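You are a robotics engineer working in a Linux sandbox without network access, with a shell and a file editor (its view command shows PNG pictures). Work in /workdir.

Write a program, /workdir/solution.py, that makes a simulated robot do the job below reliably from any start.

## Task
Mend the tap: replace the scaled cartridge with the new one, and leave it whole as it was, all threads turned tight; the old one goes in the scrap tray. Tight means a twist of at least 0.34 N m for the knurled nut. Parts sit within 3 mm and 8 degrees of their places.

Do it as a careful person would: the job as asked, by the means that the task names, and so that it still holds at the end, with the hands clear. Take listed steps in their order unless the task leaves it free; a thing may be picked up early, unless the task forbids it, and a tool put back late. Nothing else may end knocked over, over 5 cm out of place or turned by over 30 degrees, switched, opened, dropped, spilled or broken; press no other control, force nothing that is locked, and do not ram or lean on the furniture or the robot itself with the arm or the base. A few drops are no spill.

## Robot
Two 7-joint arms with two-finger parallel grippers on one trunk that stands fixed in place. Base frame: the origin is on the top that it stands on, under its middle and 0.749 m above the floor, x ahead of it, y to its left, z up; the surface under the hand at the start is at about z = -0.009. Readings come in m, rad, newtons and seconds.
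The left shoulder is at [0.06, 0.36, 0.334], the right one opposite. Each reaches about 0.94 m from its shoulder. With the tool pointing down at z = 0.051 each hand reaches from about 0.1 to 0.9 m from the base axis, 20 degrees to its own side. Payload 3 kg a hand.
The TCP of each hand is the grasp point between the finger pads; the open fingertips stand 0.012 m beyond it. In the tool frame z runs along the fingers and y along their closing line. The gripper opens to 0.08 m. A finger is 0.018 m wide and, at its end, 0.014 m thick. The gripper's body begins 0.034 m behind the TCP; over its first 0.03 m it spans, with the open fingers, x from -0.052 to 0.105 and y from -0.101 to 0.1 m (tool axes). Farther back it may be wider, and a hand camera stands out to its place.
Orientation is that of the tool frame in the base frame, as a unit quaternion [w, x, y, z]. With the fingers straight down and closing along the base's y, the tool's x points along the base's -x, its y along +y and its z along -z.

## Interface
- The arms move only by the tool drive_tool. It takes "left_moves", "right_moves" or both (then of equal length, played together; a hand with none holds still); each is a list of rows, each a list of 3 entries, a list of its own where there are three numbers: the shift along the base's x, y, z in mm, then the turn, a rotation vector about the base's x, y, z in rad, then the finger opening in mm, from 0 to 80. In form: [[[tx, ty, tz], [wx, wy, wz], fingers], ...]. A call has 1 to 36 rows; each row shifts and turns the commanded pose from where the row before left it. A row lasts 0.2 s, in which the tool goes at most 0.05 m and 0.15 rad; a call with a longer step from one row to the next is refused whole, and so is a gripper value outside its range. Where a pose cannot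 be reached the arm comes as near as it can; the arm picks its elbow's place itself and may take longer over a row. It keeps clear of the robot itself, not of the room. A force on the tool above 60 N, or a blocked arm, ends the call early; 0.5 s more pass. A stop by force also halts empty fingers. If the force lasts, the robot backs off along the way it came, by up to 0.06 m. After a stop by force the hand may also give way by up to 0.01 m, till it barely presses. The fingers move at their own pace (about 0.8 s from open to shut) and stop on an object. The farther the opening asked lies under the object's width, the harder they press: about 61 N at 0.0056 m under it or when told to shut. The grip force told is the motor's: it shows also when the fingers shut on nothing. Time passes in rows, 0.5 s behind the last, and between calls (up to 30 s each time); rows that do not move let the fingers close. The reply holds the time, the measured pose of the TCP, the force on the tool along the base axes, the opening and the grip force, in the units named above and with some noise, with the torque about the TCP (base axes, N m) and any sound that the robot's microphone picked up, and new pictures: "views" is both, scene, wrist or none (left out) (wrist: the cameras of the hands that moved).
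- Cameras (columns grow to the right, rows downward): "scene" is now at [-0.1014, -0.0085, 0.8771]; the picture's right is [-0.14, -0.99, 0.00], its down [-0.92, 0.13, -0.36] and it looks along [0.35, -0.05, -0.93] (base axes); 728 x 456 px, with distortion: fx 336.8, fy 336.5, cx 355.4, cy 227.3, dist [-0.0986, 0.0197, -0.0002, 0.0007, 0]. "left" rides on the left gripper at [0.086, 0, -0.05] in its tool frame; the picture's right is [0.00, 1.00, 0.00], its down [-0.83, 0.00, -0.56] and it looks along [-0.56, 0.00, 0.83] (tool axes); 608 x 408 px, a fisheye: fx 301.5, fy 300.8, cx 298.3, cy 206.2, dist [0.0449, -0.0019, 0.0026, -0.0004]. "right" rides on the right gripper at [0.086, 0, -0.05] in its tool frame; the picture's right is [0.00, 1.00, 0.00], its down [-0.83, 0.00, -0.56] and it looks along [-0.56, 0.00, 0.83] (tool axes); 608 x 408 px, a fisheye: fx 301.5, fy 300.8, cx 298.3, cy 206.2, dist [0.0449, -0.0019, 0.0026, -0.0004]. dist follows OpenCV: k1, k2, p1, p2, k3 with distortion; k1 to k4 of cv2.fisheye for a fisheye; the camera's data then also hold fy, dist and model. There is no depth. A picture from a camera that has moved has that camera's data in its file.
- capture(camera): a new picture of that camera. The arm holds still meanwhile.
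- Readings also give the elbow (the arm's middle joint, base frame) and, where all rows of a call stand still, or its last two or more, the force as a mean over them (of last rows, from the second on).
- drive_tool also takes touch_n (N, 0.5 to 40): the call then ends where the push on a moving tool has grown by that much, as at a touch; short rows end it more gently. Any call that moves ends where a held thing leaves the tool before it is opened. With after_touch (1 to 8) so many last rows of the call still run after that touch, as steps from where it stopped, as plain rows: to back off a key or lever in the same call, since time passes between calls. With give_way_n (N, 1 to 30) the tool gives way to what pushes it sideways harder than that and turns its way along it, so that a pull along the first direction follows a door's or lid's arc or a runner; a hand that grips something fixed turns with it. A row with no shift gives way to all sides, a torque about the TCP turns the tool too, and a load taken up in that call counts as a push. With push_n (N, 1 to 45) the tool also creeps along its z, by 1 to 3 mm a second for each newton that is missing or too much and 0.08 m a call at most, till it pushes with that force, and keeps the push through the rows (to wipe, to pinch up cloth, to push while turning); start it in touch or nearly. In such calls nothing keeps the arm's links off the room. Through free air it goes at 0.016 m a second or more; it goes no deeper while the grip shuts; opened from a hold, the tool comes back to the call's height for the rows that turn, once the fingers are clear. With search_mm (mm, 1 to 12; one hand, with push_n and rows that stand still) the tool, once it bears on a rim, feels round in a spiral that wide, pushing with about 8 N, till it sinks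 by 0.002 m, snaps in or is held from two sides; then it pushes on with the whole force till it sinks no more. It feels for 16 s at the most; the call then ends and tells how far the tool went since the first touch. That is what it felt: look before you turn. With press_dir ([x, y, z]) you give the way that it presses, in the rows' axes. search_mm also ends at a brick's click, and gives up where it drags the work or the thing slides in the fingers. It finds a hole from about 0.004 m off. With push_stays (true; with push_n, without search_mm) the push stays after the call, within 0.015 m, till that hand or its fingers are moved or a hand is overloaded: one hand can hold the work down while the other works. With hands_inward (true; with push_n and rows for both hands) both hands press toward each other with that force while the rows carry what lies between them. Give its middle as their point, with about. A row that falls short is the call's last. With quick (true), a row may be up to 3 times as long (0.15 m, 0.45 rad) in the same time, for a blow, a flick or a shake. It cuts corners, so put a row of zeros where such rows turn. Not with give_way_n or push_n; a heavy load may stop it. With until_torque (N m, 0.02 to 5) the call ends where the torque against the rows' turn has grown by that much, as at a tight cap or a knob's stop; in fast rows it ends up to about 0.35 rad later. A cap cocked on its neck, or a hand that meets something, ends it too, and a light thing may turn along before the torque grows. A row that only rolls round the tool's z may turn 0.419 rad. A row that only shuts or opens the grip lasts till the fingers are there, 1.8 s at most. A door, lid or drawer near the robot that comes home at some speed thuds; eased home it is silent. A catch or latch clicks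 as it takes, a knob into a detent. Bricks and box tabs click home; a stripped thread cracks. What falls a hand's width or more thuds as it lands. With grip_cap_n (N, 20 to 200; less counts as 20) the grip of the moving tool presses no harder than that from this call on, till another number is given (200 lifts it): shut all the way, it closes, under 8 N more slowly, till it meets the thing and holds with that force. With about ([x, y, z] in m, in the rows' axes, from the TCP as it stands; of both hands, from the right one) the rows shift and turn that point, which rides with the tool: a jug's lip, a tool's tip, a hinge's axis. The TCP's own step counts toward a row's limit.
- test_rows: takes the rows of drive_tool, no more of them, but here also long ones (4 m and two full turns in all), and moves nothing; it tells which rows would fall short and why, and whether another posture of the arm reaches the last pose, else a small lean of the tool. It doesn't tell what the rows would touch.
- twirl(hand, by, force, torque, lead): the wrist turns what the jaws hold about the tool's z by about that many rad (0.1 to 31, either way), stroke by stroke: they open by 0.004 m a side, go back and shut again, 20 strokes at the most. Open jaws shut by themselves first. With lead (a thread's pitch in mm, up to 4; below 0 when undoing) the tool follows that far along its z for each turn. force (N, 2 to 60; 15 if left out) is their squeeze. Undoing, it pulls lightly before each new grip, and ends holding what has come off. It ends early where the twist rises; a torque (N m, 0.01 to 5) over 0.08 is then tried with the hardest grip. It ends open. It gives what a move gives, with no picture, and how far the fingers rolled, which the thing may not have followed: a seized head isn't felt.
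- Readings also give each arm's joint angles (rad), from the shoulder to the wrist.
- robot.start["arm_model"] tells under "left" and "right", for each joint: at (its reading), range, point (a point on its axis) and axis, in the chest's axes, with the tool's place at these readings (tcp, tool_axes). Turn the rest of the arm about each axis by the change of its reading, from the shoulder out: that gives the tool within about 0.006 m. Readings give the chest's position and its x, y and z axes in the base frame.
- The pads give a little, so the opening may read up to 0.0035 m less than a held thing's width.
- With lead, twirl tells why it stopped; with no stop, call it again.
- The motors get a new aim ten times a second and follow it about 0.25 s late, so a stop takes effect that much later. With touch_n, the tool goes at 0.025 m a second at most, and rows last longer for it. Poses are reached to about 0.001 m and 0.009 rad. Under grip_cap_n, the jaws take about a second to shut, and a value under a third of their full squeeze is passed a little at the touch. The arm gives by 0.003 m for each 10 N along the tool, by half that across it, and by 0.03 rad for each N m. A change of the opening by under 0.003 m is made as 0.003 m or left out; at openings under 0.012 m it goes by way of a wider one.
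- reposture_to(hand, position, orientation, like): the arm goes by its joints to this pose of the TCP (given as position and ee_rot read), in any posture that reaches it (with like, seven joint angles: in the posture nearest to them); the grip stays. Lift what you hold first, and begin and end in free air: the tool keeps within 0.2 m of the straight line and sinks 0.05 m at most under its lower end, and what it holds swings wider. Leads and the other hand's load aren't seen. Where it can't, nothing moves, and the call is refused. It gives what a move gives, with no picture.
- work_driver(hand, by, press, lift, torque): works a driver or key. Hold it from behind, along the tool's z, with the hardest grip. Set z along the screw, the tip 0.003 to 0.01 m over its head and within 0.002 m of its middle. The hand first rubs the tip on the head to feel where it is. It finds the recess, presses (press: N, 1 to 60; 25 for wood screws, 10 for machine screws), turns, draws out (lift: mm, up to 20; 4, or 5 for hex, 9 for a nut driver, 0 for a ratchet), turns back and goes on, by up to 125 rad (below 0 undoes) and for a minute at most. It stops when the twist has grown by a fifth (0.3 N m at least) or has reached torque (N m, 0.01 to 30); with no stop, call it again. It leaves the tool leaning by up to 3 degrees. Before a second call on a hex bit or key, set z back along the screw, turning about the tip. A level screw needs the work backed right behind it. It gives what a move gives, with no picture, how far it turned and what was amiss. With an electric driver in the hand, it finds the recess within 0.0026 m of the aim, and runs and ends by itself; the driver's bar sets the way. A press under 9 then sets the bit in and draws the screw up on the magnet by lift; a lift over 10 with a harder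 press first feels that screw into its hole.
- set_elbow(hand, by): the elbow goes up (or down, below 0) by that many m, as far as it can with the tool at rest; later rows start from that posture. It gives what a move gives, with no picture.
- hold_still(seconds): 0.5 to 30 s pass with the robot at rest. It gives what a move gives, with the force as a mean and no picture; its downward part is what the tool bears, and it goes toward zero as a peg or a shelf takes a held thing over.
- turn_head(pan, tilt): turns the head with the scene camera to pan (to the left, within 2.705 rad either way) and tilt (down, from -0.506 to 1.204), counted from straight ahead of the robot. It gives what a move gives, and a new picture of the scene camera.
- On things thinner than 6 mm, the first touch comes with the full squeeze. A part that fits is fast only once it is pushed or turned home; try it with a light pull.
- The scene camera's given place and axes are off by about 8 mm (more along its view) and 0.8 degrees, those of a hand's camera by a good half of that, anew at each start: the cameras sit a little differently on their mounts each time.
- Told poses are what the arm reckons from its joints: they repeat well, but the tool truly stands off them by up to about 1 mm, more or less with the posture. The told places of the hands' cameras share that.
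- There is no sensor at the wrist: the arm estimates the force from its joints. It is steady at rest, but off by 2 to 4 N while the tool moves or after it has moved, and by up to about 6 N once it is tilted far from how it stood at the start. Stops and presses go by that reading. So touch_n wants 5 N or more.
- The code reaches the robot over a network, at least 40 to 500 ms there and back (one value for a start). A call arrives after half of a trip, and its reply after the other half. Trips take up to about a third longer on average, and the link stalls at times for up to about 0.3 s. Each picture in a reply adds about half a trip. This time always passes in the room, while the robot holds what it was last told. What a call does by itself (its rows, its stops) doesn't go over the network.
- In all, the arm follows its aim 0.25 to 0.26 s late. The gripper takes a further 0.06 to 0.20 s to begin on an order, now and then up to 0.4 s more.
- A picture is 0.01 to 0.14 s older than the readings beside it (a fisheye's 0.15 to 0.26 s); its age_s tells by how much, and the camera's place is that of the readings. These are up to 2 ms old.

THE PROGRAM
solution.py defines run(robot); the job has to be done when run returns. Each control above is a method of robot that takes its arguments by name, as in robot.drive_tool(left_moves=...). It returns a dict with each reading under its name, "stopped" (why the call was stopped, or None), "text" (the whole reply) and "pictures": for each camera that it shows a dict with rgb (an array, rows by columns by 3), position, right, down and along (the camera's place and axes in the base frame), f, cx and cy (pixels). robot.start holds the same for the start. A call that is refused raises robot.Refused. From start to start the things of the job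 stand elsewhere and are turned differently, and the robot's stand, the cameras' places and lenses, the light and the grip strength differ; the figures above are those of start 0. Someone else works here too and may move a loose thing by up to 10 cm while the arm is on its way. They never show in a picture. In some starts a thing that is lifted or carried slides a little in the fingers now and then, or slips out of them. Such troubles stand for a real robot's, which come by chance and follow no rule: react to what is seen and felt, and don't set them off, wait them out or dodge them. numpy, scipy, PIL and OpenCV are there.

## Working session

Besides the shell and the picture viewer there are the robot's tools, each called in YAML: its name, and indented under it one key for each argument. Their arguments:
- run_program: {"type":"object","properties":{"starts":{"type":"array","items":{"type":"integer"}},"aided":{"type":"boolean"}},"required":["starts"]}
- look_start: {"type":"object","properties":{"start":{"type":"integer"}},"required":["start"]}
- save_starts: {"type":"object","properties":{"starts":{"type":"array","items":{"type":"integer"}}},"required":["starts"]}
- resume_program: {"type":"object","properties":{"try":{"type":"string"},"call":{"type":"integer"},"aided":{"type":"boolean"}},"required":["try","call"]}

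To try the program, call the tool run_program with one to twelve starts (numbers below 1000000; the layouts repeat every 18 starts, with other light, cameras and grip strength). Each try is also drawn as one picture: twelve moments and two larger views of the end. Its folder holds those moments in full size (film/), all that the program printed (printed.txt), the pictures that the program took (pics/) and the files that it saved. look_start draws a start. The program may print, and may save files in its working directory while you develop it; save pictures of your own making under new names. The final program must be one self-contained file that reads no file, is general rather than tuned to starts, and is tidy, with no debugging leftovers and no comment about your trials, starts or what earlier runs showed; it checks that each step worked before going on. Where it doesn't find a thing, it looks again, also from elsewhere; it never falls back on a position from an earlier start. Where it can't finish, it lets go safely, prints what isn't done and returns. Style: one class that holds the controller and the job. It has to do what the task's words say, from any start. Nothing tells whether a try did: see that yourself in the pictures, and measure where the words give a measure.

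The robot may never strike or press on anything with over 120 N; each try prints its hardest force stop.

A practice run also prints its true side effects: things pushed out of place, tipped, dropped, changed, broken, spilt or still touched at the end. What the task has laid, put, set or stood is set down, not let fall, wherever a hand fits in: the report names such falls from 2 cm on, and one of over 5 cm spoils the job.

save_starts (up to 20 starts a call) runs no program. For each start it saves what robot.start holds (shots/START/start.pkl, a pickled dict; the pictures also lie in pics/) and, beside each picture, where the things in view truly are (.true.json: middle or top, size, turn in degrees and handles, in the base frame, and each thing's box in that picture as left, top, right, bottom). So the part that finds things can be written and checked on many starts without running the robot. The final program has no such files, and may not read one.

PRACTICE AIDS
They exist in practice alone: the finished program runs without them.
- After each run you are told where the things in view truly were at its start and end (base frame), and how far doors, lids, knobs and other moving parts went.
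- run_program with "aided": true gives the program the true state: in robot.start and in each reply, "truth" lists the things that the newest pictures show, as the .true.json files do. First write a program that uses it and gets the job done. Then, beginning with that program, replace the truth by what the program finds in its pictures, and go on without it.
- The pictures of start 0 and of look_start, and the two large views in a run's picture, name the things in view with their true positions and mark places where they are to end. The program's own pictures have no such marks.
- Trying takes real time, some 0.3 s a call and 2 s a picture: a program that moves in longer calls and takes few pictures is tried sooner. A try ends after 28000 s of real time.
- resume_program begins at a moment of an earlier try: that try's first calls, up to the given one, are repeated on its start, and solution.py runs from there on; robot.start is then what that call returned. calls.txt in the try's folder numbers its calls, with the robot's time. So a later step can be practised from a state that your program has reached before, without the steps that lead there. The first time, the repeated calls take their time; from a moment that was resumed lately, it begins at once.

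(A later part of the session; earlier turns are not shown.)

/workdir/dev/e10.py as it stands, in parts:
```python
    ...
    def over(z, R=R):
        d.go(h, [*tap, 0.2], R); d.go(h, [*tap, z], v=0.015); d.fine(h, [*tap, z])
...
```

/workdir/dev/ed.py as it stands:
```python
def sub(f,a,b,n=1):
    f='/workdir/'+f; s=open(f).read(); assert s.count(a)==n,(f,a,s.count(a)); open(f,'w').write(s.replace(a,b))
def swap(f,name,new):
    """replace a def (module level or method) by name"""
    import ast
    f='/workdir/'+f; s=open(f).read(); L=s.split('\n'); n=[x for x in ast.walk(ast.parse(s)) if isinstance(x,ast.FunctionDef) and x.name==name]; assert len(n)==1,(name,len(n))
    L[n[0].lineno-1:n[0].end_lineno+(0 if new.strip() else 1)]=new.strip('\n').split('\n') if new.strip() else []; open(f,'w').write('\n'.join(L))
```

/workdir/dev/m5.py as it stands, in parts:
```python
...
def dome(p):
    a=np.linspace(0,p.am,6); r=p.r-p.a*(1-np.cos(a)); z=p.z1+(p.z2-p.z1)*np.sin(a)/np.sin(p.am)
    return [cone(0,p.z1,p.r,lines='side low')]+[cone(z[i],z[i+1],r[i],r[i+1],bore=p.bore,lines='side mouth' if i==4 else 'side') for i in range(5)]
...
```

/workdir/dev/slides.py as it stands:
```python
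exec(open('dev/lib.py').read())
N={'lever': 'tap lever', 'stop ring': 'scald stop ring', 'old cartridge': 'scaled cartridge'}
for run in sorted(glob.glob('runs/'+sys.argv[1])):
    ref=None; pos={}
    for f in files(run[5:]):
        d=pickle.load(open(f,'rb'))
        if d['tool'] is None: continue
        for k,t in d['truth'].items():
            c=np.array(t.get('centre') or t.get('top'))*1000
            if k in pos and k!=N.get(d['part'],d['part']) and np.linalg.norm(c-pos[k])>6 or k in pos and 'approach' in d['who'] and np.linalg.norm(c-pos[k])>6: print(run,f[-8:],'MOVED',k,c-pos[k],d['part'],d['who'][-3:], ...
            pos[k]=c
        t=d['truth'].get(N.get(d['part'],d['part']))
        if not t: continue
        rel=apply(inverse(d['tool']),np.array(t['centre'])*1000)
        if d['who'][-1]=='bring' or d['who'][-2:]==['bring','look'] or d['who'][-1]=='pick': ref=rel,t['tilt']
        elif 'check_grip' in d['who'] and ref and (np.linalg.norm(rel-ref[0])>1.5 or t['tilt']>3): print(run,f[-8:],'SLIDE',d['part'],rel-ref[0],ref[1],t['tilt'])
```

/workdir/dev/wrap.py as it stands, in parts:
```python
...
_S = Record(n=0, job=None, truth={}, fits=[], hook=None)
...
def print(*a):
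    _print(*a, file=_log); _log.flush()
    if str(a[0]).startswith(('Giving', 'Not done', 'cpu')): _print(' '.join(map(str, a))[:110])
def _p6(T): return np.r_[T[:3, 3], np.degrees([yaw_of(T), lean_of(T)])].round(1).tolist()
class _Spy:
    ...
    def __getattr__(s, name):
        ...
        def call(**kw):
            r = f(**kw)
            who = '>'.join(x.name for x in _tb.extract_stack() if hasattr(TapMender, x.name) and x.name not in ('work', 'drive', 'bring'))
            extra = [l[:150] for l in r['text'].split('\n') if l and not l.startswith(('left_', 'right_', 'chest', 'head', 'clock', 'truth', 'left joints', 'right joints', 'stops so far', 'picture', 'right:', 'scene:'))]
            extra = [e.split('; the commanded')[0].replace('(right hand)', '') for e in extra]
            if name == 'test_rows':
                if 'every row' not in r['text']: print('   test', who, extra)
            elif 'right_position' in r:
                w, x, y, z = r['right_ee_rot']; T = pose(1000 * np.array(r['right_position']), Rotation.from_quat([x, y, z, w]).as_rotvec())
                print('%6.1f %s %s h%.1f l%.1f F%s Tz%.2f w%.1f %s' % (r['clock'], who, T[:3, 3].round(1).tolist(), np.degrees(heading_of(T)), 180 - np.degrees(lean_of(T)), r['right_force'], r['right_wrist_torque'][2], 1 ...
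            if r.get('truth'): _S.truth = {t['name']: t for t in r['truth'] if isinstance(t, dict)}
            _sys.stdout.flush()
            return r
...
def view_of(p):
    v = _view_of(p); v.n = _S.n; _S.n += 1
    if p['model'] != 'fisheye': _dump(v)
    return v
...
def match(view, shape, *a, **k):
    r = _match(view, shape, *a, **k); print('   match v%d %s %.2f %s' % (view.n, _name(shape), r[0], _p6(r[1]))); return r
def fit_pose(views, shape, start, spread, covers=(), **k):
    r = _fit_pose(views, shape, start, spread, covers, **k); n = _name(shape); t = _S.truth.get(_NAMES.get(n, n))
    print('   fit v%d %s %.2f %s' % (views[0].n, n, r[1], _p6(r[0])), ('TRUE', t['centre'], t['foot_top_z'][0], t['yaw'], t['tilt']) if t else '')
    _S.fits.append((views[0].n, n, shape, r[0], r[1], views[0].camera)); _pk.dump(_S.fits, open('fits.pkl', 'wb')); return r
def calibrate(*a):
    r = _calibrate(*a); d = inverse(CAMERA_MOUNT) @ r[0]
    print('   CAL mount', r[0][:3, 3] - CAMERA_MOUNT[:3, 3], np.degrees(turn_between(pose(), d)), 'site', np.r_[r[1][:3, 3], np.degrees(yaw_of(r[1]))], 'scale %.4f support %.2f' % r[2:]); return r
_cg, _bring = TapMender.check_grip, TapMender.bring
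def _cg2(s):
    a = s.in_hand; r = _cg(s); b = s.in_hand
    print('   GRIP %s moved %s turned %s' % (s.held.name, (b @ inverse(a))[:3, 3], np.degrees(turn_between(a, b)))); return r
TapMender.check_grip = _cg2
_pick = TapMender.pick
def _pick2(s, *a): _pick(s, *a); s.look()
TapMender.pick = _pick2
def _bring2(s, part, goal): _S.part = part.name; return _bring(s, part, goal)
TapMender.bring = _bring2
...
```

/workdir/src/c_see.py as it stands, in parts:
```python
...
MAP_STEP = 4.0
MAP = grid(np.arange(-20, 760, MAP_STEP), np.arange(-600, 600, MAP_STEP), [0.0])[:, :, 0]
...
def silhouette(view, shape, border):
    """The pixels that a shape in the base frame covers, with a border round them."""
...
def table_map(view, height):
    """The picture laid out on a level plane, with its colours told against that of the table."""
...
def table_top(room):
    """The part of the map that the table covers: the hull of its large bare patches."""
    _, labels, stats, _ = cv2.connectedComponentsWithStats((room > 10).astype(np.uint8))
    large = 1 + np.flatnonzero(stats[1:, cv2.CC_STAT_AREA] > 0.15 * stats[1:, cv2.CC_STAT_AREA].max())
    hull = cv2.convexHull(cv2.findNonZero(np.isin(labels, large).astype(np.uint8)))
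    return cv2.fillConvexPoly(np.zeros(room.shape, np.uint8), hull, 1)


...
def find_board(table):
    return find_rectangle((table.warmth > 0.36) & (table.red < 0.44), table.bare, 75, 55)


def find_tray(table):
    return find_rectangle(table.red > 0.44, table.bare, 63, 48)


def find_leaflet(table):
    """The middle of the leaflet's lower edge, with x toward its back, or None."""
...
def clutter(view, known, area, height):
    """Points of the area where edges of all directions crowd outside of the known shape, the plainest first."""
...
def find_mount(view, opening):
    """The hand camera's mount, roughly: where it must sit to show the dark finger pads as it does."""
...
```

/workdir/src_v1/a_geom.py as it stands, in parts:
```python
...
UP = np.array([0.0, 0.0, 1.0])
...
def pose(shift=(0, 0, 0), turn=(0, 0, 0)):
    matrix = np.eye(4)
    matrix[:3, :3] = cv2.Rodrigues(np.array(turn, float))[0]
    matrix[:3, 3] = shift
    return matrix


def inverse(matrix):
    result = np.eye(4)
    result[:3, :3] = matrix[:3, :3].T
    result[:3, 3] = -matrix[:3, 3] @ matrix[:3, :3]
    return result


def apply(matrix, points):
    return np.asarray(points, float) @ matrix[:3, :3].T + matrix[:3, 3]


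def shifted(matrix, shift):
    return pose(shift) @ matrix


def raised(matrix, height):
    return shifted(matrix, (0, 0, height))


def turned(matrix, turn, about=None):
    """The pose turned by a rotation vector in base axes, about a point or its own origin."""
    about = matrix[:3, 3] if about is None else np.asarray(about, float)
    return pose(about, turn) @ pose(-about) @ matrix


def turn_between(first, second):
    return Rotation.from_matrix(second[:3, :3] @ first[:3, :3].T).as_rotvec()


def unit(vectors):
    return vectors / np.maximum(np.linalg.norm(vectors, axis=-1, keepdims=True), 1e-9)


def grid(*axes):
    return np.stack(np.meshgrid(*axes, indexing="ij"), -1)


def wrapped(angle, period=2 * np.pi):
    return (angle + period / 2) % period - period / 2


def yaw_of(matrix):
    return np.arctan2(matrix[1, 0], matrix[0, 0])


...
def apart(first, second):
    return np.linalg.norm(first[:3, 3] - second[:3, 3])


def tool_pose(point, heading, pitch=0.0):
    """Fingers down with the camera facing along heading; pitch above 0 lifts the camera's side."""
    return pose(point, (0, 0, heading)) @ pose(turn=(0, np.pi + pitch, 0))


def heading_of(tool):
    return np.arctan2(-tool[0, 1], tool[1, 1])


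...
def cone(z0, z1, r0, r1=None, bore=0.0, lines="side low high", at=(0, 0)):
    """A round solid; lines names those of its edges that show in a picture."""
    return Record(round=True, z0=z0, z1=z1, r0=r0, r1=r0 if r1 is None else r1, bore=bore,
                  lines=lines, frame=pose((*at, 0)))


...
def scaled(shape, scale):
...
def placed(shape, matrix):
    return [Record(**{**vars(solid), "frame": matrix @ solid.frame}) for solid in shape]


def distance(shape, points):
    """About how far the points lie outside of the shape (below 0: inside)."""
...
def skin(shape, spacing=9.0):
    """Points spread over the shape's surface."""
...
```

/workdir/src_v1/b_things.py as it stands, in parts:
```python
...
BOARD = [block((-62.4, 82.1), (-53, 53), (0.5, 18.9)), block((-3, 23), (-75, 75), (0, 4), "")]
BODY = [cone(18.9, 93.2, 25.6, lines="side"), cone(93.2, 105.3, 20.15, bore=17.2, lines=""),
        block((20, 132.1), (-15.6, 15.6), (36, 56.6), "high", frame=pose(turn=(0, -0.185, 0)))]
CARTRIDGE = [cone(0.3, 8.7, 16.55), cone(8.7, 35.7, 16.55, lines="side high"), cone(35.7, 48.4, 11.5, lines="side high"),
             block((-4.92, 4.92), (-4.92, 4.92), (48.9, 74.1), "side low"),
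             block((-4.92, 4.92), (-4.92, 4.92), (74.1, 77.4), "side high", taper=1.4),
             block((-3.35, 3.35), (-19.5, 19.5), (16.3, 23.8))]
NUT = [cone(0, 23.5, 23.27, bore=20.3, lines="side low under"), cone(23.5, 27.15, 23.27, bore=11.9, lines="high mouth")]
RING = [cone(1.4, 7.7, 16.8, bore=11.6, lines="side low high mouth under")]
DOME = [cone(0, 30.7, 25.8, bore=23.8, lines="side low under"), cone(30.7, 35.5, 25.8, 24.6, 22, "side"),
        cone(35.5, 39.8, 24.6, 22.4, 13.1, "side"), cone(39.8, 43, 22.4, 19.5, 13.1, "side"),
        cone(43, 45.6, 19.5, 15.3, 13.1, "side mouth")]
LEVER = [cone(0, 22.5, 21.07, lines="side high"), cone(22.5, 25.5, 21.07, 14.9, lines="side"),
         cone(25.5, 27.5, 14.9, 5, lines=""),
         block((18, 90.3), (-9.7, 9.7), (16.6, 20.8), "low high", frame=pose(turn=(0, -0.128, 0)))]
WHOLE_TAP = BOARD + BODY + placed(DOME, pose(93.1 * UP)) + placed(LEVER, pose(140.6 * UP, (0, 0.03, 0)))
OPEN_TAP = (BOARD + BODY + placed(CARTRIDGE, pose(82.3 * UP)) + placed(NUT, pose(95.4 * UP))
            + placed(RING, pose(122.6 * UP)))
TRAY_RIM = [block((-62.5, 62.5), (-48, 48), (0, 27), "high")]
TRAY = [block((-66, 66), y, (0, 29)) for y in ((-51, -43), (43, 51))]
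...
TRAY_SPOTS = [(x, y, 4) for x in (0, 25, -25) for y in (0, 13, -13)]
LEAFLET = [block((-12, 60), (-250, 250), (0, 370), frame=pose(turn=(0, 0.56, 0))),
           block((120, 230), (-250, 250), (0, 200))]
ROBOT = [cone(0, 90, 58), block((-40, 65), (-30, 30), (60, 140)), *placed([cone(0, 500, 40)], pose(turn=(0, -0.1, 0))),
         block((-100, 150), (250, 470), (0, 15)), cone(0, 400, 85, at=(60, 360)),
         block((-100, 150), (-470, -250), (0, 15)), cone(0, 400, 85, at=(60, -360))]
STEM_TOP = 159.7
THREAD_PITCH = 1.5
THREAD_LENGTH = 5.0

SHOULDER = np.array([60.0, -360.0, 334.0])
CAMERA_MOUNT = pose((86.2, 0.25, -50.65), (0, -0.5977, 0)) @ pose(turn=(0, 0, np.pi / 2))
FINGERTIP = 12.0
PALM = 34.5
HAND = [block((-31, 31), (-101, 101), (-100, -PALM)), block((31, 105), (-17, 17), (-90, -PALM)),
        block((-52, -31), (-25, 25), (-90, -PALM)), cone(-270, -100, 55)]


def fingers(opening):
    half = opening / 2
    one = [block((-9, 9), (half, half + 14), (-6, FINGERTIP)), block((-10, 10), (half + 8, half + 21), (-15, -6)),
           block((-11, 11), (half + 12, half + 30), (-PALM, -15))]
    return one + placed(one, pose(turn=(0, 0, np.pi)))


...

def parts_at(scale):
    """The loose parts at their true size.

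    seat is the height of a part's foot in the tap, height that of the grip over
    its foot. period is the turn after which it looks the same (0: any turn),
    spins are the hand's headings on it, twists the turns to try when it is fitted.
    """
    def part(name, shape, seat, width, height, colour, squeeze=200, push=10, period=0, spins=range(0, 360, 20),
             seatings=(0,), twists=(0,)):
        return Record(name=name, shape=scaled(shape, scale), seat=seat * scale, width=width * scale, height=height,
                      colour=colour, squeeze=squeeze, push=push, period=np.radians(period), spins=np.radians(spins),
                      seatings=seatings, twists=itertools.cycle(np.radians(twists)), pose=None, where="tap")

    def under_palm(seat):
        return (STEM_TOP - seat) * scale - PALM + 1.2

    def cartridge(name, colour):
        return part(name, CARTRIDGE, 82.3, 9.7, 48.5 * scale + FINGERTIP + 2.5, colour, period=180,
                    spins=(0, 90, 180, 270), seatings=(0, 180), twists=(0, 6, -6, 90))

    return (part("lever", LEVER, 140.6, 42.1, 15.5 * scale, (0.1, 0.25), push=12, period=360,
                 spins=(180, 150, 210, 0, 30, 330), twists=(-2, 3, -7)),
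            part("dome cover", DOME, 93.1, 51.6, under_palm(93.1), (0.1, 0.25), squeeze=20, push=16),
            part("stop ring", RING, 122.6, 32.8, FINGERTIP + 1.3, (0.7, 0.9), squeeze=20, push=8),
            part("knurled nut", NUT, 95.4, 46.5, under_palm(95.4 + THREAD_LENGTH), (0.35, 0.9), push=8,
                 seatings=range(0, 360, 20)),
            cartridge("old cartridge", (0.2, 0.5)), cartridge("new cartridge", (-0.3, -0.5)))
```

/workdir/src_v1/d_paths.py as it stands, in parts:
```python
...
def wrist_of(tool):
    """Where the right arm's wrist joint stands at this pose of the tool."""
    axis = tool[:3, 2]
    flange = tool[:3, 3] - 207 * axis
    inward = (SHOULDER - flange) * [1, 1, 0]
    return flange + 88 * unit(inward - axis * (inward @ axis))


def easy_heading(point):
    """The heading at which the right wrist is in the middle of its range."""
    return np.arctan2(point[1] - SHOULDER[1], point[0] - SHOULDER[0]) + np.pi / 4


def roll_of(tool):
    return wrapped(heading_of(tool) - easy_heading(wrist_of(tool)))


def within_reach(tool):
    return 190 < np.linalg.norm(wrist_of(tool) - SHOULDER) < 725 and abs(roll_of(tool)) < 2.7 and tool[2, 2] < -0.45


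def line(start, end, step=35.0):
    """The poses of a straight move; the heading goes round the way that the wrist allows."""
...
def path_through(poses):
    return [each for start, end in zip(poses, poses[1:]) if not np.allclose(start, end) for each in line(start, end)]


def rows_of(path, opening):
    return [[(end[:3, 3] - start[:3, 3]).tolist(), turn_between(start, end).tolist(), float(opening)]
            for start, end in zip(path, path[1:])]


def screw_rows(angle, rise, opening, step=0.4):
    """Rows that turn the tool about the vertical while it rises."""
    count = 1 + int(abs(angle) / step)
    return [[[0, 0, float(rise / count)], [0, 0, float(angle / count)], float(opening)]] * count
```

```bash
cd /workdir && python3 - <<'E'
exec(open('dev/ed.py').read())
swap('src/b_things.py','parts_at','''
def parts_at(scale):
    """The loose parts at their true size.

    seat is the height of a part's foot in the tap, height that of the grip over
    its foot. period is the turn after which it looks the same (0: any turn),
    spins are the hand's headings on it, seatings the turns in which it fits the
    tap, and twists the further turns to try there, one at each attempt.
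    """
    def part(name, shape, seat, width, height, squeeze=200, push=8, period=0, spins=range(0, 360, 20),
             seatings=(0,), twists=(0,)):
        return Record(name=name, shape=scaled(shape, scale), seat=seat * scale, width=width * scale, height=height,
                      squeeze=squeeze, push=push, period=np.radians(period), spins=np.radians(spins),
                      seatings=np.radians(seatings), twists=itertools.cycle(np.radians(twists)), pose=None, where="tap")

    def under_palm(seat):
        return (STEM_TOP - seat) * scale - PALM + 1.2

    def cartridge(name):
        return part(name, CARTRIDGE, 82.3, 9.7, 48.5 * scale + FINGERTIP + 2.5, push=10, period=180,
                    spins=(0, 90, 180, 270), seatings=(0, 180), twists=(0, 6, -6, 90))

    return (part("lever", LEVER, 140.6, 42.1, 15.5 * scale, push=12, period=360,
                 spins=(180, 150, 210, 0, 30, 330), twists=(-1, 3, -5)),
            part("dome cover", DOME, 93.1, 51.6, under_palm(93.1), squeeze=20, push=16),
            part("stop ring", RING, 122.6, 32.8, FINGERTIP + 1.3, squeeze=20),
            part("knurled nut", NUT, 95.4, 46.5, under_palm(95.4 + THREAD_LENGTH), seatings=range(0, 360, 20)),
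            cartridge("old cartridge"), cartridge("new cartridge"))
''')
sub('src/b_things.py','''cone(-270, -100, 55)]
''','''cone(-270, -100, 55)]
HAND_SKIN = skin(HAND, 14)
''')
sub('src/b_things.py','''THREAD_LENGTH = 5.0
''','''THREAD_LENGTH = 5.0
TIGHT = 0.34
''')
sub('src/a_geom.py','''def tool_pose(''','''def aside(point, matrix):
    """How far a point lies from the vertical through a pose."""
    return np.hypot(*(point[:2] - matrix[:2, 3]))


def tool_pose(''')
E
cat > src/e_job.py <<'E'
# ---------------------------------------------------------------- the job

class TapMender:
    """Works with the right hand. A step that goes wrong raises RuntimeError and is tried again."""

    def __init__(self, robot):
        self.robot = robot
        self.reading = robot.start
        self.sounds = ""
        self.opening = 80.0
        self.mount = CAMERA_MOUNT
        self.sightings = []
        self.site = self.tray = self.leaflet = self.room = None
        self.scale = 1.12
        self.parts = parts_at(self.scale)
        self.lever, self.dome, self.ring, self.nut, self.old, self.new = self.parts
        self.new.where = "lost"
        self.held = self.in_hand = None
        self.attempt = 0

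    def work(self):
        steps = [("find and measure the tap", self.survey),
                 ("take the lever off", lambda: self.bring(self.lever, "table")),
                 ("take the dome cover off", lambda: self.bring(self.dome, "table")),
                 ("measure the open tap", self.measure_open_tap),
                 ("take the stop ring off", lambda: self.bring(self.ring, "table")),
                 ("take the knurled nut off", lambda: self.bring(self.nut, "table")),
                 ("put the old cartridge in the scrap tray", lambda: self.bring(self.old, "tray")),
                 ("put the new cartridge in", lambda: self.bring(self.new, "tap")),
                 ("screw the knurled nut tight", lambda: self.bring(self.nut, "tap")),
                 ("put the stop ring on", lambda: self.bring(self.ring, "tap")),
                 ("press the dome cover on", lambda: self.bring(self.dome, "tap")),
                 ("put the lever on", lambda: self.bring(self.lever, "tap"))]
        while steps and self.manage(*steps[0]):
            steps.pop(0)
        if not self.manage("take the hand clear", self.withdraw):
            steps.append(("take the hand clear", None))
        for name, _ in steps:
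            print("Not done:", name)

    def manage(self, name, step):
        """Tries a step till it has worked, and tells whether it did."""
        for self.attempt in range(12):
            try:
                step()
            except (RuntimeError, self.robot.Refused) as trouble:
                print("Trouble:", trouble)
            else:
                print("Done:", name)
                return True
        return False

    # ------------------------------------------------------------ moving

    def measured(self, hand="right"):
        w, x, y, z = self.reading[hand + "_ee_rot"]
        return pose(1000 * np.array(self.reading[hand + "_position"]), Rotation.from_quat([x, y, z, w]).as_rotvec())

    def width(self):
        return 1000 * self.reading["right_gripper_width"]

    def drive(self, rows, **options):
        """Plays the rows and tells whether they ran to their end."""
        complete = True
        while rows and complete:
            self.reading = self.robot.drive_tool(right_moves=rows[:36], **options)
            self.opening, rows = rows[:36][-1][2], rows[36:]
            self.sounds += str(self.reading.get("heard", ""))
            complete = not self.reading["stopped"] and "out of reach" not in self.reading["text"]
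        if self.held:
            part = self.held
            part.pose = self.measured() @ self.in_hand
            if self.width() < 0.85 * part.width - 3 or "left the tool" in str(self.reading["stopped"]):
                self.let_go(part)
                raise RuntimeError(f"the {part.name} slipped out of the fingers")
        return complete

    def move(self, target, step=35.0, **options):
        return self.drive(rows_of(line(self.measured(), target, step), self.opening), **options)

    def rise(self, height, step=12.0):
        if height > 0 and not self.move(raised(self.measured(), height), step):
            raise RuntimeError("the hand was stopped on its way up")

    def set_fingers(self, opening, **options):
        self.drive(screw_rows(0, 0, opening), **options)

    def lower(self, target, beyond=0.0, step=3.0):
        """Goes down till it touches, at most so far beyond the target; gives the height left over the target."""
        gap = np.inf
        for _ in range(4):
            self.move(raised(target, -beyond), step, touch_n=6)
            before, gap = gap, self.measured()[2, 3] - target[2, 3]
            if gap < 1.5 or gap > before - 0.5:
                break
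        return gap

    def obstacles(self, without=()):
        """All that stands round the hand, as one shape in the base frame."""
        things = [(scaled(BOARD + BODY, self.scale), self.site), (TRAY, self.tray), (LEAFLET, self.leaflet)]
        things += [(part.shape, part.pose) for part in self.parts
                   if part.where not in ("hand", "lost") and not any(part is other for other in without)]
        return ROBOT + [solid for shape, place in things if place is not None for solid in placed(shape, place)]

    def is_clear(self, path, opening, margin, without=(), load=True):
        """Whether hand, wrist and load keep that far from everything, and the hand's body from the table."""
        shape = self.obstacles(without)
        tips = skin(fingers(opening) + (placed(self.held.shape, self.in_hand) if self.held and load else []))
        for tool in path:
            wrist = wrist_of(tool)
            forearm = wrist + np.outer([0, 60, 120], unit((SHOULDER - wrist) * [1, 1, 0]) + 0.4 * UP)
            if (apply(tool, HAND_SKIN)[:, 2].min() < self.site[2, 3] + 5
                    or distance(shape, apply(tool, np.r_[HAND_SKIN, tips])).min() < margin
                    or distance(shape[len(ROBOT):], forearm).min() < 65):
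                return False
        return True

    def can_follow(self, path):
        coarse = [path[index] for index in np.unique(np.linspace(0, len(path) - 1, 36).round().astype(int))]
        return "every row is in reach" in self.robot.test_rows(right_moves=rows_of(coarse, self.opening))["text"]

    def arches(self, start, target):
        """Ways from over the start to over the target: ever higher ones, straight or by way of the tap."""
        hub = tool_pose(self.site[:3, 3] + 280 * UP, easy_heading(self.site[:3, 3]))
        if apart(start, target) < 30:
            yield [start, target]
        for height, via in ((135, []), (200, []), (260, []), (135, [hub]), (260, [hub]), (340, []), (420, [hub])):
            yield [raised(tool, max(self.site[2, 3] + height - tool[2, 3], 0)) for tool in (start, *via, target)]

    def travel(self, target, opening=None, onward=()):
        """Goes to the target by a clear way, if there is one from which the arm also reaches the onward poses."""
        if not all(within_reach(tool) for tool in (target, *onward)):
            return False
        start, span = self.measured(), max(self.width(), opening or 0)
        for way in self.arches(start, target):
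            if self.is_clear(line(target, way[-1], 18), span, 2) and all(
                    self.is_clear(line(a, b, 18)[1:], span, 13 if apart(a, b) > 30 else 3) for a, b in zip(way, way[1:])):
                path = [start] + path_through([start, *way, target])
                if self.can_follow(path + path_through([target, *onward]) + [(target, *onward)[-1]]):
                    if not self.drive(rows_of(path, self.opening if opening is None else opening)):
                        raise RuntimeError("the arm was stopped on its way")
                    return True
        return False

    def raise_elbow(self):
        if abs(self.reading["right_joint angles"][2]) > 0.7:
            self.reading = self.robot.set_elbow(hand="right", by=0.3)

    def awkwardness(self, tool):
        """How far the wrist is rolled from the wished roll, which is another at each attempt."""
        return abs(roll_of(tool) - (-0.3, 0.6, -1.1)[self.attempt % 3])

    def park_left_arm(self):
        if self.measured("left")[1, 3] < 750:
            stations = [self.measured("left"), tool_pose((350, 700, 450), 0.8), tool_pose((20, 820, 450), 1.6)]
            rows = rows_of(path_through(stations), 80)
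            for index in range(0, len(rows), 36):
                self.reading = self.robot.drive_tool(left_moves=rows[index:index + 36])
        if self.measured("left")[1, 3] < 600:
            raise RuntimeError("the left arm did not get out of the way")

    def withdraw(self):
        """Sets down what the hand still holds and takes the hand up, clear of everything."""
        if self.held:
            self.bring(self.held, "table")
        self.rise(320 - self.measured()[2, 3])

    # ------------------------------------------------------------ measuring the tap

    def look(self):
        self.drive(screw_rows(0, 0, self.opening), views="wrist")
        view = view_of(self.reading["pictures"]["right"])
        view.tool = view.camera @ inverse(CAMERA_MOUNT)
        view.tool[:3, 3] = self.measured()[:3, 3]
        view.camera, view.opening = view.tool @ self.mount, self.width()
        view.usable[silhouette(view, placed(fingers(view.opening), view.tool), 2)] = 0
        return view

    def look_from_head(self):
        """A view by the head's camera, which turns for each further attempt."""
        if self.attempt:
            self.robot.turn_head(pan=(-0.4, 0, 0.4)[self.attempt % 3], tilt=1.1)
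        return view_of(self.robot.capture(camera="scene")["pictures"]["scene"])

    def survey(self):
        """Finds the things roughly from the head, then measures the tap with the hand's camera."""
        self.park_left_arm()
        self.mount = find_mount(self.look(), self.width())
        if self.site is not None:
            self.travel(tool_pose((540, -300, 420), 0))
        scene = self.look_from_head()
        board, self.leaflet = find_board(table_map(scene, 15)), find_leaflet(table_map(scene, -5))
        if board is None or self.leaflet is None:
            raise RuntimeError("the tap and its leaflet are not to be seen")
        places = [board @ pose((0, 0, -5), (0, 0, yaw)) @ pose((-10, 0, 0)) for yaw in np.radians(range(0, 360, 4))]
        _, rough = match(scene, scaled(WHOLE_TAP, 1.04), places, [(40, 0, 0), (0, 40, 0)])
        self.place_tap(rough, 1.12)
        self.measure_whole_tap()
        seen, _ = fit_pose([scene], scaled(WHOLE_TAP, self.scale), raised(rough, self.site[2, 3] - rough[2, 3]),
                           (8, 8, 0.1, 0.001, 0.001, 0.05))
        scene.camera = shifted(scene.camera, self.site[:3, 3] - seen[:3, 3])
        self.map_table(scene)

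    def place_tap(self, site, scale):
        self.site, self.scale = site, scale
        for part, sized in zip(self.parts, parts_at(scale)):
            part.shape, part.seat, part.width, part.height = sized.shape, sized.seat, sized.width, sized.height
            if part.where in ("tap", "lost"):
                part.pose = raised(site, part.seat)

    def views_of_tap(self, height, rolls):
        for roll in rolls:
            point = self.site[:3, 3] + (175 * self.scale + height) * UP
            if self.travel(tool_pose(point, easy_heading(point) + roll), 80):
                yield self.look()

    def refine_tap(self, reaches):
        mount, site, scale, support = calibrate(self.sightings, self.mount, self.site, self.scale, reaches)
        if support < 0.35:
            raise RuntimeError("the tap's edges don't show where they should")
        self.mount = mount
        self.place_tap(site, scale)

    def measure_whole_tap(self):
        for view in self.views_of_tap(70, np.roll((-1.7, -0.8, 0.6), self.attempt)):
            places = [turned(self.site, (yaw + flip) * UP) for yaw in np.radians(range(-8, 9, 2)) for flip in (0, np.pi)]
            finds = ((*match(view, scaled(WHOLE_TAP, scale), places, [(32, 0, 0), (0, 32, 0)]), scale)
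                     for scale in np.arange(0.93, 1.18, 0.03))
            score, site, scale = max(finds, key=lambda find: find[0])
            if score > 0.3:
                break
        else:
            raise RuntimeError("the hand's camera does not find the tap")
        self.place_tap(site, scale)
        self.sightings = []
        for view in itertools.chain([view], self.views_of_tap(45, (-0.9, 0.3, 1.4))):
            self.sightings.append((view, WHOLE_TAP))
            self.refine_tap((9, 5, 3, 2))

    def measure_open_tap(self):
        """Measures again, now that the matt parts show the tap's axis."""
        self.sightings += [(view, OPEN_TAP) for view in self.views_of_tap(18, (-1.6, 1.5))]
        self.refine_tap((4, 2.5, 2))

    def map_table(self, scene):
        """Notes where leaflet, tray and new cartridge stand, and how much room there is at each spot."""
        table = table_map(scene, self.site[2, 3])
        leaflet = find_leaflet(table)
        self.leaflet = raised(self.leaflet if leaflet is None else leaflet, self.site[2, 3])
        self.room = MAP_STEP * cv2.distanceTransform(cv2.medianBlur(table.bare.astype(np.uint8), 3), cv2.DIST_L2, 5)
        if not self.spot_tray(scene):
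            self.search_tray()
        if not self.spot([self.new], scene):
            self.search(self.new)

    # ------------------------------------------------------------ finding the loose things

    def lookouts(self, near):
        """Views straight down on the table, first round a pose and then all over."""
        spots = sorted(grid((230, 470), (-300, -60, 180)).reshape(-1, 2), key=lambda spot: aside(spot, near))
        for spot, roll in itertools.product([near[:2, 3], *spots], (-0.9, 0.9)):
            for height, pitch in ((270, 0.5), (270, 0), (400, 0.5)):
                point = np.array([*spot, height + 70.0])
                tool = tool_pose(point, easy_heading(point) + roll, pitch) @ pose(-CAMERA_MOUNT[:3, 3])
                if self.travel(tool, None if self.held else 80):
                    yield self.look()
                    break

    def spot_tray(self, view):
        """Looks for the tray all over a view, and notes where it is."""
        rough = find_tray(table_map(view, self.site[2, 3] + 20))
        if rough is None:
            return False
        places = [turned(raised(rough, self.site[2, 3]), yaw * UP) for yaw in np.radians(range(0, 180, 4))]
        score, tray = max((match(view, scaled(TRAY_RIM, size), places, [(20, 0, 0), (0, 20, 0)])
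                           for size in (0.97, 1.03)), key=lambda find: find[0])
        if score > 0.3:
            self.tray = tray
        return score > 0.3

    def search_tray(self):
        if not any(self.spot_tray(view) for view in self.lookouts(self.site if self.tray is None else self.tray)):
            raise RuntimeError("the scrap tray is not to be seen")

    def ground_at(self, point):
        """What lies under a point, and at what height."""
        table = self.site[2, 3]
        if distance(placed(scaled(BOARD[:1], self.scale), self.site), np.array([*point[:2], table + 9])) < 0:
            return "board", table + BOARD[0].high[2] * self.scale
        if self.tray is not None and distance(placed(TRAY_RIM, self.tray), np.array([*point[:2], table + 9])) < 0:
            return "tray", table + 4
        return "table", table

    def fit_on_ground(self, part, view, point, reach):
        """How well the part fits the view when it stands within reach of the point, and in what pose."""
        foot, covers = (*point[:2], self.ground_at(point)[1]), self.obstacles([part])
        yaws = yaw_of(part.pose) + np.arange(0, part.period + 0.01, 0.15)
        score, place = match(view, part.shape, [pose(foot, yaw * UP) for yaw in yaws], [(reach, 0, 0), (0, reach, 0)], covers)
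        if apart(place, pose(foot)) > 8:
            score, place = match(view, part.shape, [place], [(8, 0, 0), (0, 8, 0)], covers)
        spread = (3, 3, 0.3, 0.003, 0.003, 0.1 if part.period else 0.001)
        place, support = fit_pose([view], part.shape, place, spread, covers)
        return (score + support) / 2, place

    def fit_on_tap(self, part, view):
        """How well the part fits the view in its seat, or else lodged over it, and in what pose."""
        covers, finds = self.obstacles([part]), []
        for lift, ways, spread, doubt in ((2, [7 * UP], (0.4, 0.4, 2, 0.02, 0.02, 0.05), 0),
                                          (18, np.diag([4, 4, 14]), (1.5, 1.5, 2, 0.06, 0.06, 0.05), 0.12)):
            guess = pose(self.site[:3, 3] + (part.seat + lift) * UP, yaw_of(part.pose) * UP)
            score, place = match(view, part.shape, [guess], ways, covers)
            place, support = fit_pose([view], part.shape, place, spread, covers)
            finds.append(((score + support) / 2 - doubt, place))
        return max(finds, key=lambda find: find[0])

    def sight(self, part, view):
        """Looks for a part close to where it is thought to be, and notes where it is."""
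        if part.where == "tap":
            merit, place = self.fit_on_tap(part, view)
        else:
            merit, place = self.fit_on_ground(part, view, part.pose[:3, 3], 16)
        if merit > 0.35:
            part.pose = place
        return merit > 0.35

    def spot(self, parts, view, wanted=lambda point: True):
        """Tries the parts on whatever unknown the view shows at wanted points, and notes the one that fits."""
        known = self.obstacles() + (placed(self.held.shape, self.held.pose) if self.held else [])
        points = filter(wanted, clutter(view, known, table_top(self.room), self.site[2, 3] + 22))
        finds = [(*self.fit_on_ground(part, view, point, 30), part)
                 for point in itertools.islice(points, 8) for part in parts]
        merit, place, part = max(finds, key=lambda find: find[0], default=(0, None, None))
        if merit > 0.4:
            part.pose, part.where = place, self.ground_at(place[:3, 3])[0]
        return merit > 0.4

    def spot_newcomer(self, view, place, handled):
        """Whether one of the other waiting parts has come to stand near a place."""
        others = [part for part in self.parts if part.where == "table" and part is not handled]
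        return self.spot([part for part in others if apart(part.pose, place) < 210], view,
                         lambda point: aside(point, place) < 100)

    def search(self, part, wanted=lambda point: True):
        if not any(self.spot([part], view, wanted) for view in self.lookouts(part.pose)):
            raise RuntimeError(f"the {part.name} is not to be seen")

    def check_grip(self, view):
        """Measures whether the held part has slid along the fingers or shifted and turned between them."""
        part, tool = self.held, view.tool
        start, (x, y, z) = tool @ self.in_hand, tool[:3, :3].T
        leaning = [turned(start, angle * y, tool[:3, 3]) for angle in np.radians(range(-24, 25, 3))]
        finds = []
        for places, ways, spread, doubt in (([start], [z], (0.3, 0.3, 0.3, 0.002, 0.002, 0.002), 0),
                                            ([start], [11 * z], (0.3, 0.3, 2, 0.002, 0.002, 0.002), 0.05),
                                            (leaning, [9 * x, 9 * z], (2, 0.3, 2, 0.005, 0.05, 0.002), 0.22)):
            score, place = match(view, part.shape, places, ways)
            place, support = fit_pose([view], part.shape, place, spread, frame=tool)
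            if len(ways) == 1:
                place = shifted(start, z * (z @ (place[:3, 3] - start[:3, 3])) * (doubt > 0))
            finds.append(((score + support) / 2 - doubt, place))
        part.pose = max(finds, key=lambda find: find[0])[1]
        self.in_hand = inverse(tool) @ part.pose

    # ------------------------------------------------------------ handling

    def bring(self, part, goal):
        """Takes a part from wherever it is to the table, the tray or its seat in the tap."""
        self.raise_elbow()
        tried_often = self.held and self.attempt % 3 == 0
        if not self.held:
            self.pick(part, goal)
        self.lift_clear()
        if goal != "table" and (tried_often or not self.suits(part, goal, self.in_hand)):
            self.set_down(part, "table")
            raise RuntimeError(f"the {part.name} needs another grip")
        if goal == "tap":
            self.insert(part)
        else:
            self.set_down(part, goal)

    def lowest_grip(self):
        """The height under which the palm would meet the cartridge's stem."""
        return self.site[2, 3] + STEM_TOP * self.scale - PALM + 1.2

    def over_tap(self):
        """The height at which a part's foot passes freely over the tap."""
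        has_stem = "tap" in (self.old.where, self.new.where)
        return self.site[2, 3] + (STEM_TOP if has_stem else BODY[1].z1) * self.scale + 18

    def gap_for(self, part):
        return min(part.width + 24, 80)

    def grips(self, part):
        """Poses of the tool that would hold the part where it is and have room to get there, the best first."""
        options, in_tap = [], part.where == "tap"
        pitches = (0,) if in_tap and part is not self.old else (0, 0.35, -0.35, 0.55, -0.55, 0.75, -0.75)
        for (rank, spin), pitch in itertools.product(enumerate(part.spins), pitches):
            dip = FINGERTIP * (np.cos(pitch) - 1) + 9 * abs(np.sin(pitch))
            tool = part.pose @ tool_pose((0, 0, part.height + dip), spin, pitch)
            if in_tap:
                middle = self.site if aside(tool[:3, 3], self.site) < 1.5 else tool
                tool = tool_pose((*middle[:2, 3], max(tool[2, 3], self.lowest_grip())), heading_of(tool), pitch)
            if within_reach(tool):
                options.append((8 * abs(pitch) + self.awkwardness(tool) + (0.6 * rank if part is self.lever else 0), tool))
        stack = [other for other in self.parts if other.where == "tap"] if in_tap else [part]
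        return (tool for _, tool in sorted(options, key=lambda option: option[0])
                if self.is_clear(line(tool, raised(tool, 62), 15), self.gap_for(part), 4, stack))

    def go_above(self, part, goal):
        """Takes the open hand over a grip, if possible one that suits the goal; gives it, and whether it was there."""
        suited = (grip for grip in self.grips(part) if self.suits(part, goal, inverse(grip) @ part.pose))
        for grip in itertools.chain(suited, self.grips(part)):
            here, above = self.measured(), raised(grip, 62)
            if apart(here, above) < 6 and np.linalg.norm(turn_between(here, above)) < 0.12:
                return grip, True
            if self.travel(above, self.gap_for(part), [grip]):
                return grip, False
        if part.where != "tap":
            part.where = "lost"
        raise RuntimeError(f"the hand can't get at the {part.name}")

    def approach(self, part, goal):
        """Brings the hand over a part till a fresh picture shows it right below."""
        seen, empty = False, []

        def untried(point):
            return all(aside(point, place) > 25 for place in empty[1:])

        for _ in range(8):
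            if part.where == "lost":
                self.search(part, untried)
            grip, there = self.go_above(part, goal)
            if seen and there:
                return grip
            view = self.look()
            seen = self.sight(part, view)
            if not seen:
                part.where = "lost"
                empty.append(part.pose)
                self.spot([part], view, untried)
            elif part.where != "tap":
                self.spot_newcomer(view, part.pose, part)
        raise RuntimeError(f"the {part.name} is not where it seemed to be")

    def pick(self, part, goal):
        grip = self.approach(part, goal)
        self.opening = self.gap_for(part)
        self.move(raised(grip, 54))
        if self.lower(grip) > 3:
            self.rise(raised(grip, 62)[2, 3] - self.measured()[2, 3])
            raise RuntimeError(f"the hand met something on its way down to the {part.name}")
        self.set_fingers(0, grip_cap_n=min(part.squeeze + 15 * self.attempt * (part.where == "tap"), 200))
        if not -5 < self.width() - part.width < 3:
            self.set_fingers(self.gap_for(part))
            self.rise(62)
            raise RuntimeError(f"the fingers missed the {part.name}")
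        if part is self.nut and part.where == "tap":
            part.pose = self.unscrew()
        self.held, self.in_hand, part.where = part, inverse(self.measured()) @ part.pose, "hand"
        self.rise(16, 4)

    def lift_clear(self):
        """Lifts the held part off its ground, or over the top of the tap if it is on or in that."""
        points = apply(self.held.pose, skin(self.held.shape))
        middle = points.mean(0)
        level = self.over_tap() if aside(middle, self.site) < 50 else self.ground_at(middle)[1] + 30
        self.rise(level - points[:, 2].min())

    def let_go(self, part):
        """Opens the fingers and notes where the part should now stand."""
        self.held, point = None, part.pose[:3, 3]
        on_tap = aside(point, self.site) < 15
        part.where, height = ("tap", self.site[2, 3] + part.seat) if on_tap else self.ground_at(point)
        part.pose = pose((*point[:2], height), yaw_of(part.pose) * UP)
        self.set_fingers(self.gap_for(part))

    def leave(self, part):
        """Lets go, takes the hand up and sees that the part stays behind; gives the last view."""
        self.let_go(part)
        self.rise(14)
        seen = self.sight(part, self.look())
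        self.rise(48)
        if not seen and not self.sight(part, self.look()):
            raise RuntimeError(f"the {part.name} is not where it was let go")

    def free_spots(self):
        """Points of the table where a part can wait, the handiest first."""
        points, room = MAP[::4, ::4].reshape(-1, 3) + self.site[2, 3] * UP, self.room[::4, ::4].ravel()
        room = np.minimum(room + 10, distance(self.obstacles(), points + 5 * UP))
        reach, left = (np.hypot(*(points - SHOULDER * [1, side, 1])[:, :2].T) for side in (1, -1))
        usable = (room > 50) & (reach > 365) & (reach < 690) & (left > 280) & (points[:, 0] > 170) & (points[:, 0] < 580)
        cost = np.linalg.norm(points - self.site[:3, 3], axis=1) - 3 * np.minimum(room, 80)
        spots = []
        for point in points[usable][np.argsort(cost[usable])]:
            if all(np.linalg.norm(point - other) > 40 for other in spots):
                spots.append(point)
                yield point

    def places(self, part, goal, in_hand):
        """Poses at the goal in which the hand could leave the part from this grip, the best first."""
        def awkwardness(place):
            return self.awkwardness(place @ inverse(in_hand))

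        if goal == "tap":
            seats = [self.site @ pose(part.seat * UP, yaw * UP) for yaw in part.seatings]
            options = sorted((seat for seat in seats if in_hand[2, 2] < -0.97
                              and abs(roll_of(seat @ inverse(in_hand)) + 0.3) < 2.2), key=awkwardness)
        else:
            spots = itertools.islice(self.free_spots(), 25) if goal == "table" else apply(self.tray, TRAY_SPOTS)
            options = (place for spot in spots
                       for place in sorted((pose(spot, yaw * UP) for yaw in np.radians(range(0, 360, 20))), key=awkwardness))
        for place in options:
            tool = place @ inverse(in_hand)
            margin, without = (4, self.parts) if goal == "tap" else (10, [part])
            if within_reach(tool) and within_reach(raised(tool, 62)) and self.is_clear(
                    line(tool, raised(tool, 62), 20), self.gap_for(part), margin, without, False):
                yield place

    def suits(self, part, goal, in_hand):
        return next(self.places(part, goal, in_hand), None) is not None

    def carry_over(self, goal, height):
        """Takes the held part that high over a place at the goal; gives the pose it is to stand in, and a view."""
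        for place in itertools.islice(self.places(self.held, goal, self.in_hand), 60):
            tool = place @ inverse(self.in_hand)
            if self.travel(raised(tool, height), onward=[tool]):
                view = self.look()
                self.check_grip(view)
                return place, view
        raise RuntimeError(f"the hand can't bring the {self.held.name} to the {goal} in this grip")

    def set_down(self, part, goal):
        place, view = self.carry_over(goal, 60)
        tray = self.tray
        if goal == "tray" and not self.spot_tray(view):
            self.search_tray()
        if apart(tray, self.tray) > 12 or self.spot_newcomer(view, place, part):
            raise RuntimeError(f"things stand otherwise than thought where the {part.name} was to go")
        tool = place @ inverse(self.in_hand)
        if not self.travel(raised(tool, 50), onward=[tool]):
            raise RuntimeError(f"the {part.name} has turned too far in the fingers")
        if self.lower(raised(tool, 14)) > 3 or self.lower(tool, beyond=12, step=1.5) > 9:
            self.room = np.minimum(self.room, np.linalg.norm(MAP - place[:3, 3], axis=-1))
            self.rise(40)
            raise RuntimeError(f"something is in the way under the {part.name}")
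        self.leave(part)
        if goal == "tray" and self.spot_tray(self.look()):
            part.where = self.ground_at(part.pose[:3, 3])[0]
        if part.where != goal:
            raise RuntimeError(f"the {part.name} does not stand on the {goal}")

    def insert(self, part):
        """Takes the held part over the tap, feels it down into its seat and makes it fast."""
        lift = self.over_tap() - self.site[2, 3] - part.seat
        seat, _ = self.carry_over("tap", lift)
        landing = THREAD_LENGTH * self.scale if part is self.nut else 0
        tool = raised(turned(seat, next(part.twists) * UP), landing) @ inverse(self.in_hand)
        if not self.suits(part, "tap", self.in_hand):
            raise RuntimeError(f"the {part.name} has turned too far in the fingers")
        self.sounds = ""
        self.move(raised(tool, lift - landing - 6))
        gap = self.lower(tool, beyond=min(3, tool[2, 3] - self.lowest_grip()), step=2)
        for _ in range(3):
            self.drive(screw_rows(0, 0, 0) * 3, push_n=part.push, search_mm=4, press_dir=[0, 0, -1])
            before, gap = gap, self.measured()[2, 3] - tool[2, 3]
            if gap < 2 or gap > before - 1:
                break
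        if gap > 4:
            raise RuntimeError(f"the {part.name} stopped {gap:.0f} mm over its seat")
        twist = self.screw_on() if part is self.nut else None
        self.leave(part)
        if part.pose[2, 3] > seat[2, 3] + (4 if part is self.dome else 2.5):
            raise RuntimeError(f"the {part.name} is not down in its seat")
        if part.period and abs(wrapped(yaw_of(part.pose) - yaw_of(seat), part.period)) > np.radians(7):
            raise RuntimeError(f"the {part.name} sits turned")
        if part is self.nut:
            self.make_tight(twist)
        if part is self.dome and "snap" not in self.sounds:
            self.press_dome()

    def press_dome(self):
        """Presses on the dome cover with the fingertips till it snaps home."""
        top = self.site[:3, 3] + (self.dome.seat + DOME[-1].z1 * self.scale + FINGERTIP) * UP
        self.set_fingers(24 * self.scale)
        self.lower(tool_pose(top, heading_of(self.measured())), beyond=2, step=2)
        for push in (25, 35, 45, 45):
            if "snap" not in self.sounds:
                self.drive(screw_rows(0, 0, self.opening) * 8, push_n=push, press_dir=[0, 0, -1])
        self.rise(50)
        if "snap" not in self.sounds:
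            raise RuntimeError("the dome cover did not snap home")

    # ------------------------------------------------------------ the nut

    def stroke(self):
        """The headings between which the hand can turn the nut freely, and how far that takes it along."""
        point = np.array([*self.site[:2, 3], self.lowest_grip()])
        headings = easy_heading(point) + np.linspace(-1.75, 1.75, 15)
        runs = itertools.groupby(headings, lambda heading: self.is_clear([tool_pose(point, heading)], 70, 8, self.parts, False))
        widest = max((list(run) for free, run in runs if free), key=len, default=[])
        if len(widest) < 3:
            raise RuntimeError("there is no room to turn the nut")
        return widest[0], widest[-1], THREAD_PITCH * (widest[-1] - widest[0]) / (2 * np.pi)

    def shut_on_nut(self):
        self.set_fingers(0, grip_cap_n=self.nut.squeeze)
        if abs(self.width() - self.nut.width) > 3:
            self.set_fingers(self.gap_for(self.nut))
            raise RuntimeError("the fingers missed the nut")

    def regrip_nut(self, heading, height):
        """Lets the nut go, turns the hand to the heading and grips again."""
        gap, tool = self.nut.width + 11, self.measured()
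        grip = tool_pose((*self.site[:2, 3], self.lowest_grip() + height), heading)
        self.drive(screw_rows(0, 0, gap) + screw_rows(roll_of(grip) - roll_of(tool), grip[2, 3] - tool[2, 3] + 1, gap))
        self.move(grip)
        self.shut_on_nut()

    def strain_nut(self, way):
        """Turns the nut in small steps (way 1 undoes, -1 tightens); gives the twist that it bore."""
        def torque(angle, opening):
            self.drive(screw_rows(way * angle, 0, opening))
            return -way * self.reading["right_wrist_torque"][2]

        gap = self.nut.width + 11
        self.drive(screw_rows(0, 0, gap) + screw_rows(-0.4 * way, 0, gap, 0.14))
        idle = np.mean([torque(0.04, gap) for _ in range(4)])
        self.shut_on_nut()
        twists = [0, 0, 0]
        while len(twists) < 14 and max(twists) < 3 * TIGHT:
            twists.append(torque(0.05, 0) - idle)
        self.set_fingers(gap)
        return max(twists) if max(twists) >= 3 * TIGHT else np.mean(sorted(twists)[-3:])

    def strain_nut_from_aside(self, way):
        """The same with a leaning hand, whose pads reach further down the nut; gives 0 if there is no room."""
        gap, point = self.nut.width + 11, self.site[:3, 3] + (STEM_TOP * self.scale - 47.5) * UP
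        rolls = sorted(np.arange(-2.4, 2.5, 0.3), key=lambda roll: abs(roll - 0.6))
        for pitch, roll in itertools.product((1.0, -1.0), rolls):
            grip = tool_pose(point, easy_heading(point) + roll, pitch)
            sweep = [turned(grip, angle * UP) for angle in np.linspace(-0.4, 0.4, 7)]
            if (self.is_clear(sweep + line(grip, raised(grip, 80), 15), gap, 3, [self.nut, self.old, self.new])
                    and self.travel(raised(grip, 80), gap, [grip, *sweep])):
                twist = self.strain_nut(way) if self.lower(grip) < 4 else 0
                self.rise(80)
                return twist
        return 0

    def unscrew(self):
        """Turns the nut back, stroke by stroke, till it follows a light pull; gives its pose."""
        first, last, lead = self.stroke()
        for _ in range(int(1.6 * THREAD_LENGTH / lead)):
            self.regrip_nut(first, 0)
            self.drive(screw_rows(last - first, lead, 0, 0.3))
            before = self.measured()[2, 3]
            self.drive(screw_rows(0, 3.5, 0))
            risen = self.measured()[2, 3] - before
            if risen > 2.5:
                return raised(self.site, self.nut.seat + THREAD_LENGTH * self.scale + risen)
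            self.drive(screw_rows(0, -3.5, 0))
        self.set_fingers(self.gap_for(self.nut))
        self.rise(62)
        self.strain_nut_from_aside(1)
        raise RuntimeError("the nut has not come off")

    def screw_on(self):
        """Turns the nut down, stroke by stroke, till it stops; gives the twist that it bore."""
        self.held, self.nut.where = None, "tap"
        last, first, lead = self.stroke()
        for count in range(int(1.5 * THREAD_LENGTH / lead) + 1):
            self.regrip_nut(first, max(THREAD_LENGTH - count * lead, lead))
            free = self.drive(screw_rows(0, -1, 0) + screw_rows(last - first, -lead, 0, 0.12), until_torque=0.55)
            if free:
                self.drive(screw_rows(0, 1, 0))
            elif (twist := self.strain_nut(-1)) > TIGHT:
                return twist
        return self.strain_nut(-1)

    def make_tight(self, twist):
        """Tightens the nut further unless it has borne well over the twist asked for."""
        if twist < 2.2 * TIGHT:
            twist = max(twist, self.strain_nut_from_aside(-1))
        if twist < 1.25 * TIGHT:
            raise RuntimeError(f"the nut bears only {twist:.2f} N m")
        print(f"The nut bears {twist:.2f} N m")


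def run(robot):
    TapMender(robot).work()
E
python3 - <<'E'
exec(open('/workdir/dev/ed.py').read())
sub('dev/wrap.py',"startswith(('Giving', 'Not done', 'cpu'))","startswith(('Trouble', 'Not done', 'cpu', 'The nut'))")
sub('dev/wrap.py',"('work', 'drive', 'bring')","('work', 'drive', 'bring', 'manage')")
sub('dev/wrap.py',"""def _cg2(s):
    a = s.in_hand; r = _cg(s)""","""def _cg2(s, v):
    a = s.in_hand; r = _cg(s, v)""")
sub('dev/wrap.py',"""_pick = TapMender.pick
def _pick2(s, *a): _pick(s, *a); s.look()
TapMender.pick = _pick2
""","""_sf = TapMender.set_fingers
def _sf2(s, o, **k):
    _sf(s, o, **k)
    if k: print('   grip force', s.reading['right_gripper_force'])
    if k and _tb.extract_stack()[-2].name == 'pick' and s.reading.get('truth') is not None or k and _tb.extract_stack()[-2].name == 'pick' and _S.truth: s.look()
TapMender.set_fingers = _sf2
""")
sub('dev/wrap.py',"if 'travel' not in who else","if 'travel' not in who and 'elbow' not in who else")
sub('dev/slides.py',"d['who'][-1]=='bring' or d['who'][-2:]==['bring','look'] or d['who'][-1]=='pick'","d['who'][-1]=='pick'")
sub('dev/slides.py',"'check_grip' in d['who']","'carry_over' in d['who']")
E
./mk; python3 --version; grep -h "heard: snap" runs/01[89]*/log.txt | wc -l;  grep -c "heard" runs/01[89]*/calls.txt | head -3
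```

```text
1327 build/plain.py
Python 3.13.15
1
runs/018_start1/calls.txt:0
runs/018_start2/calls.txt:0
runs/019_start0/calls.txt:0
```

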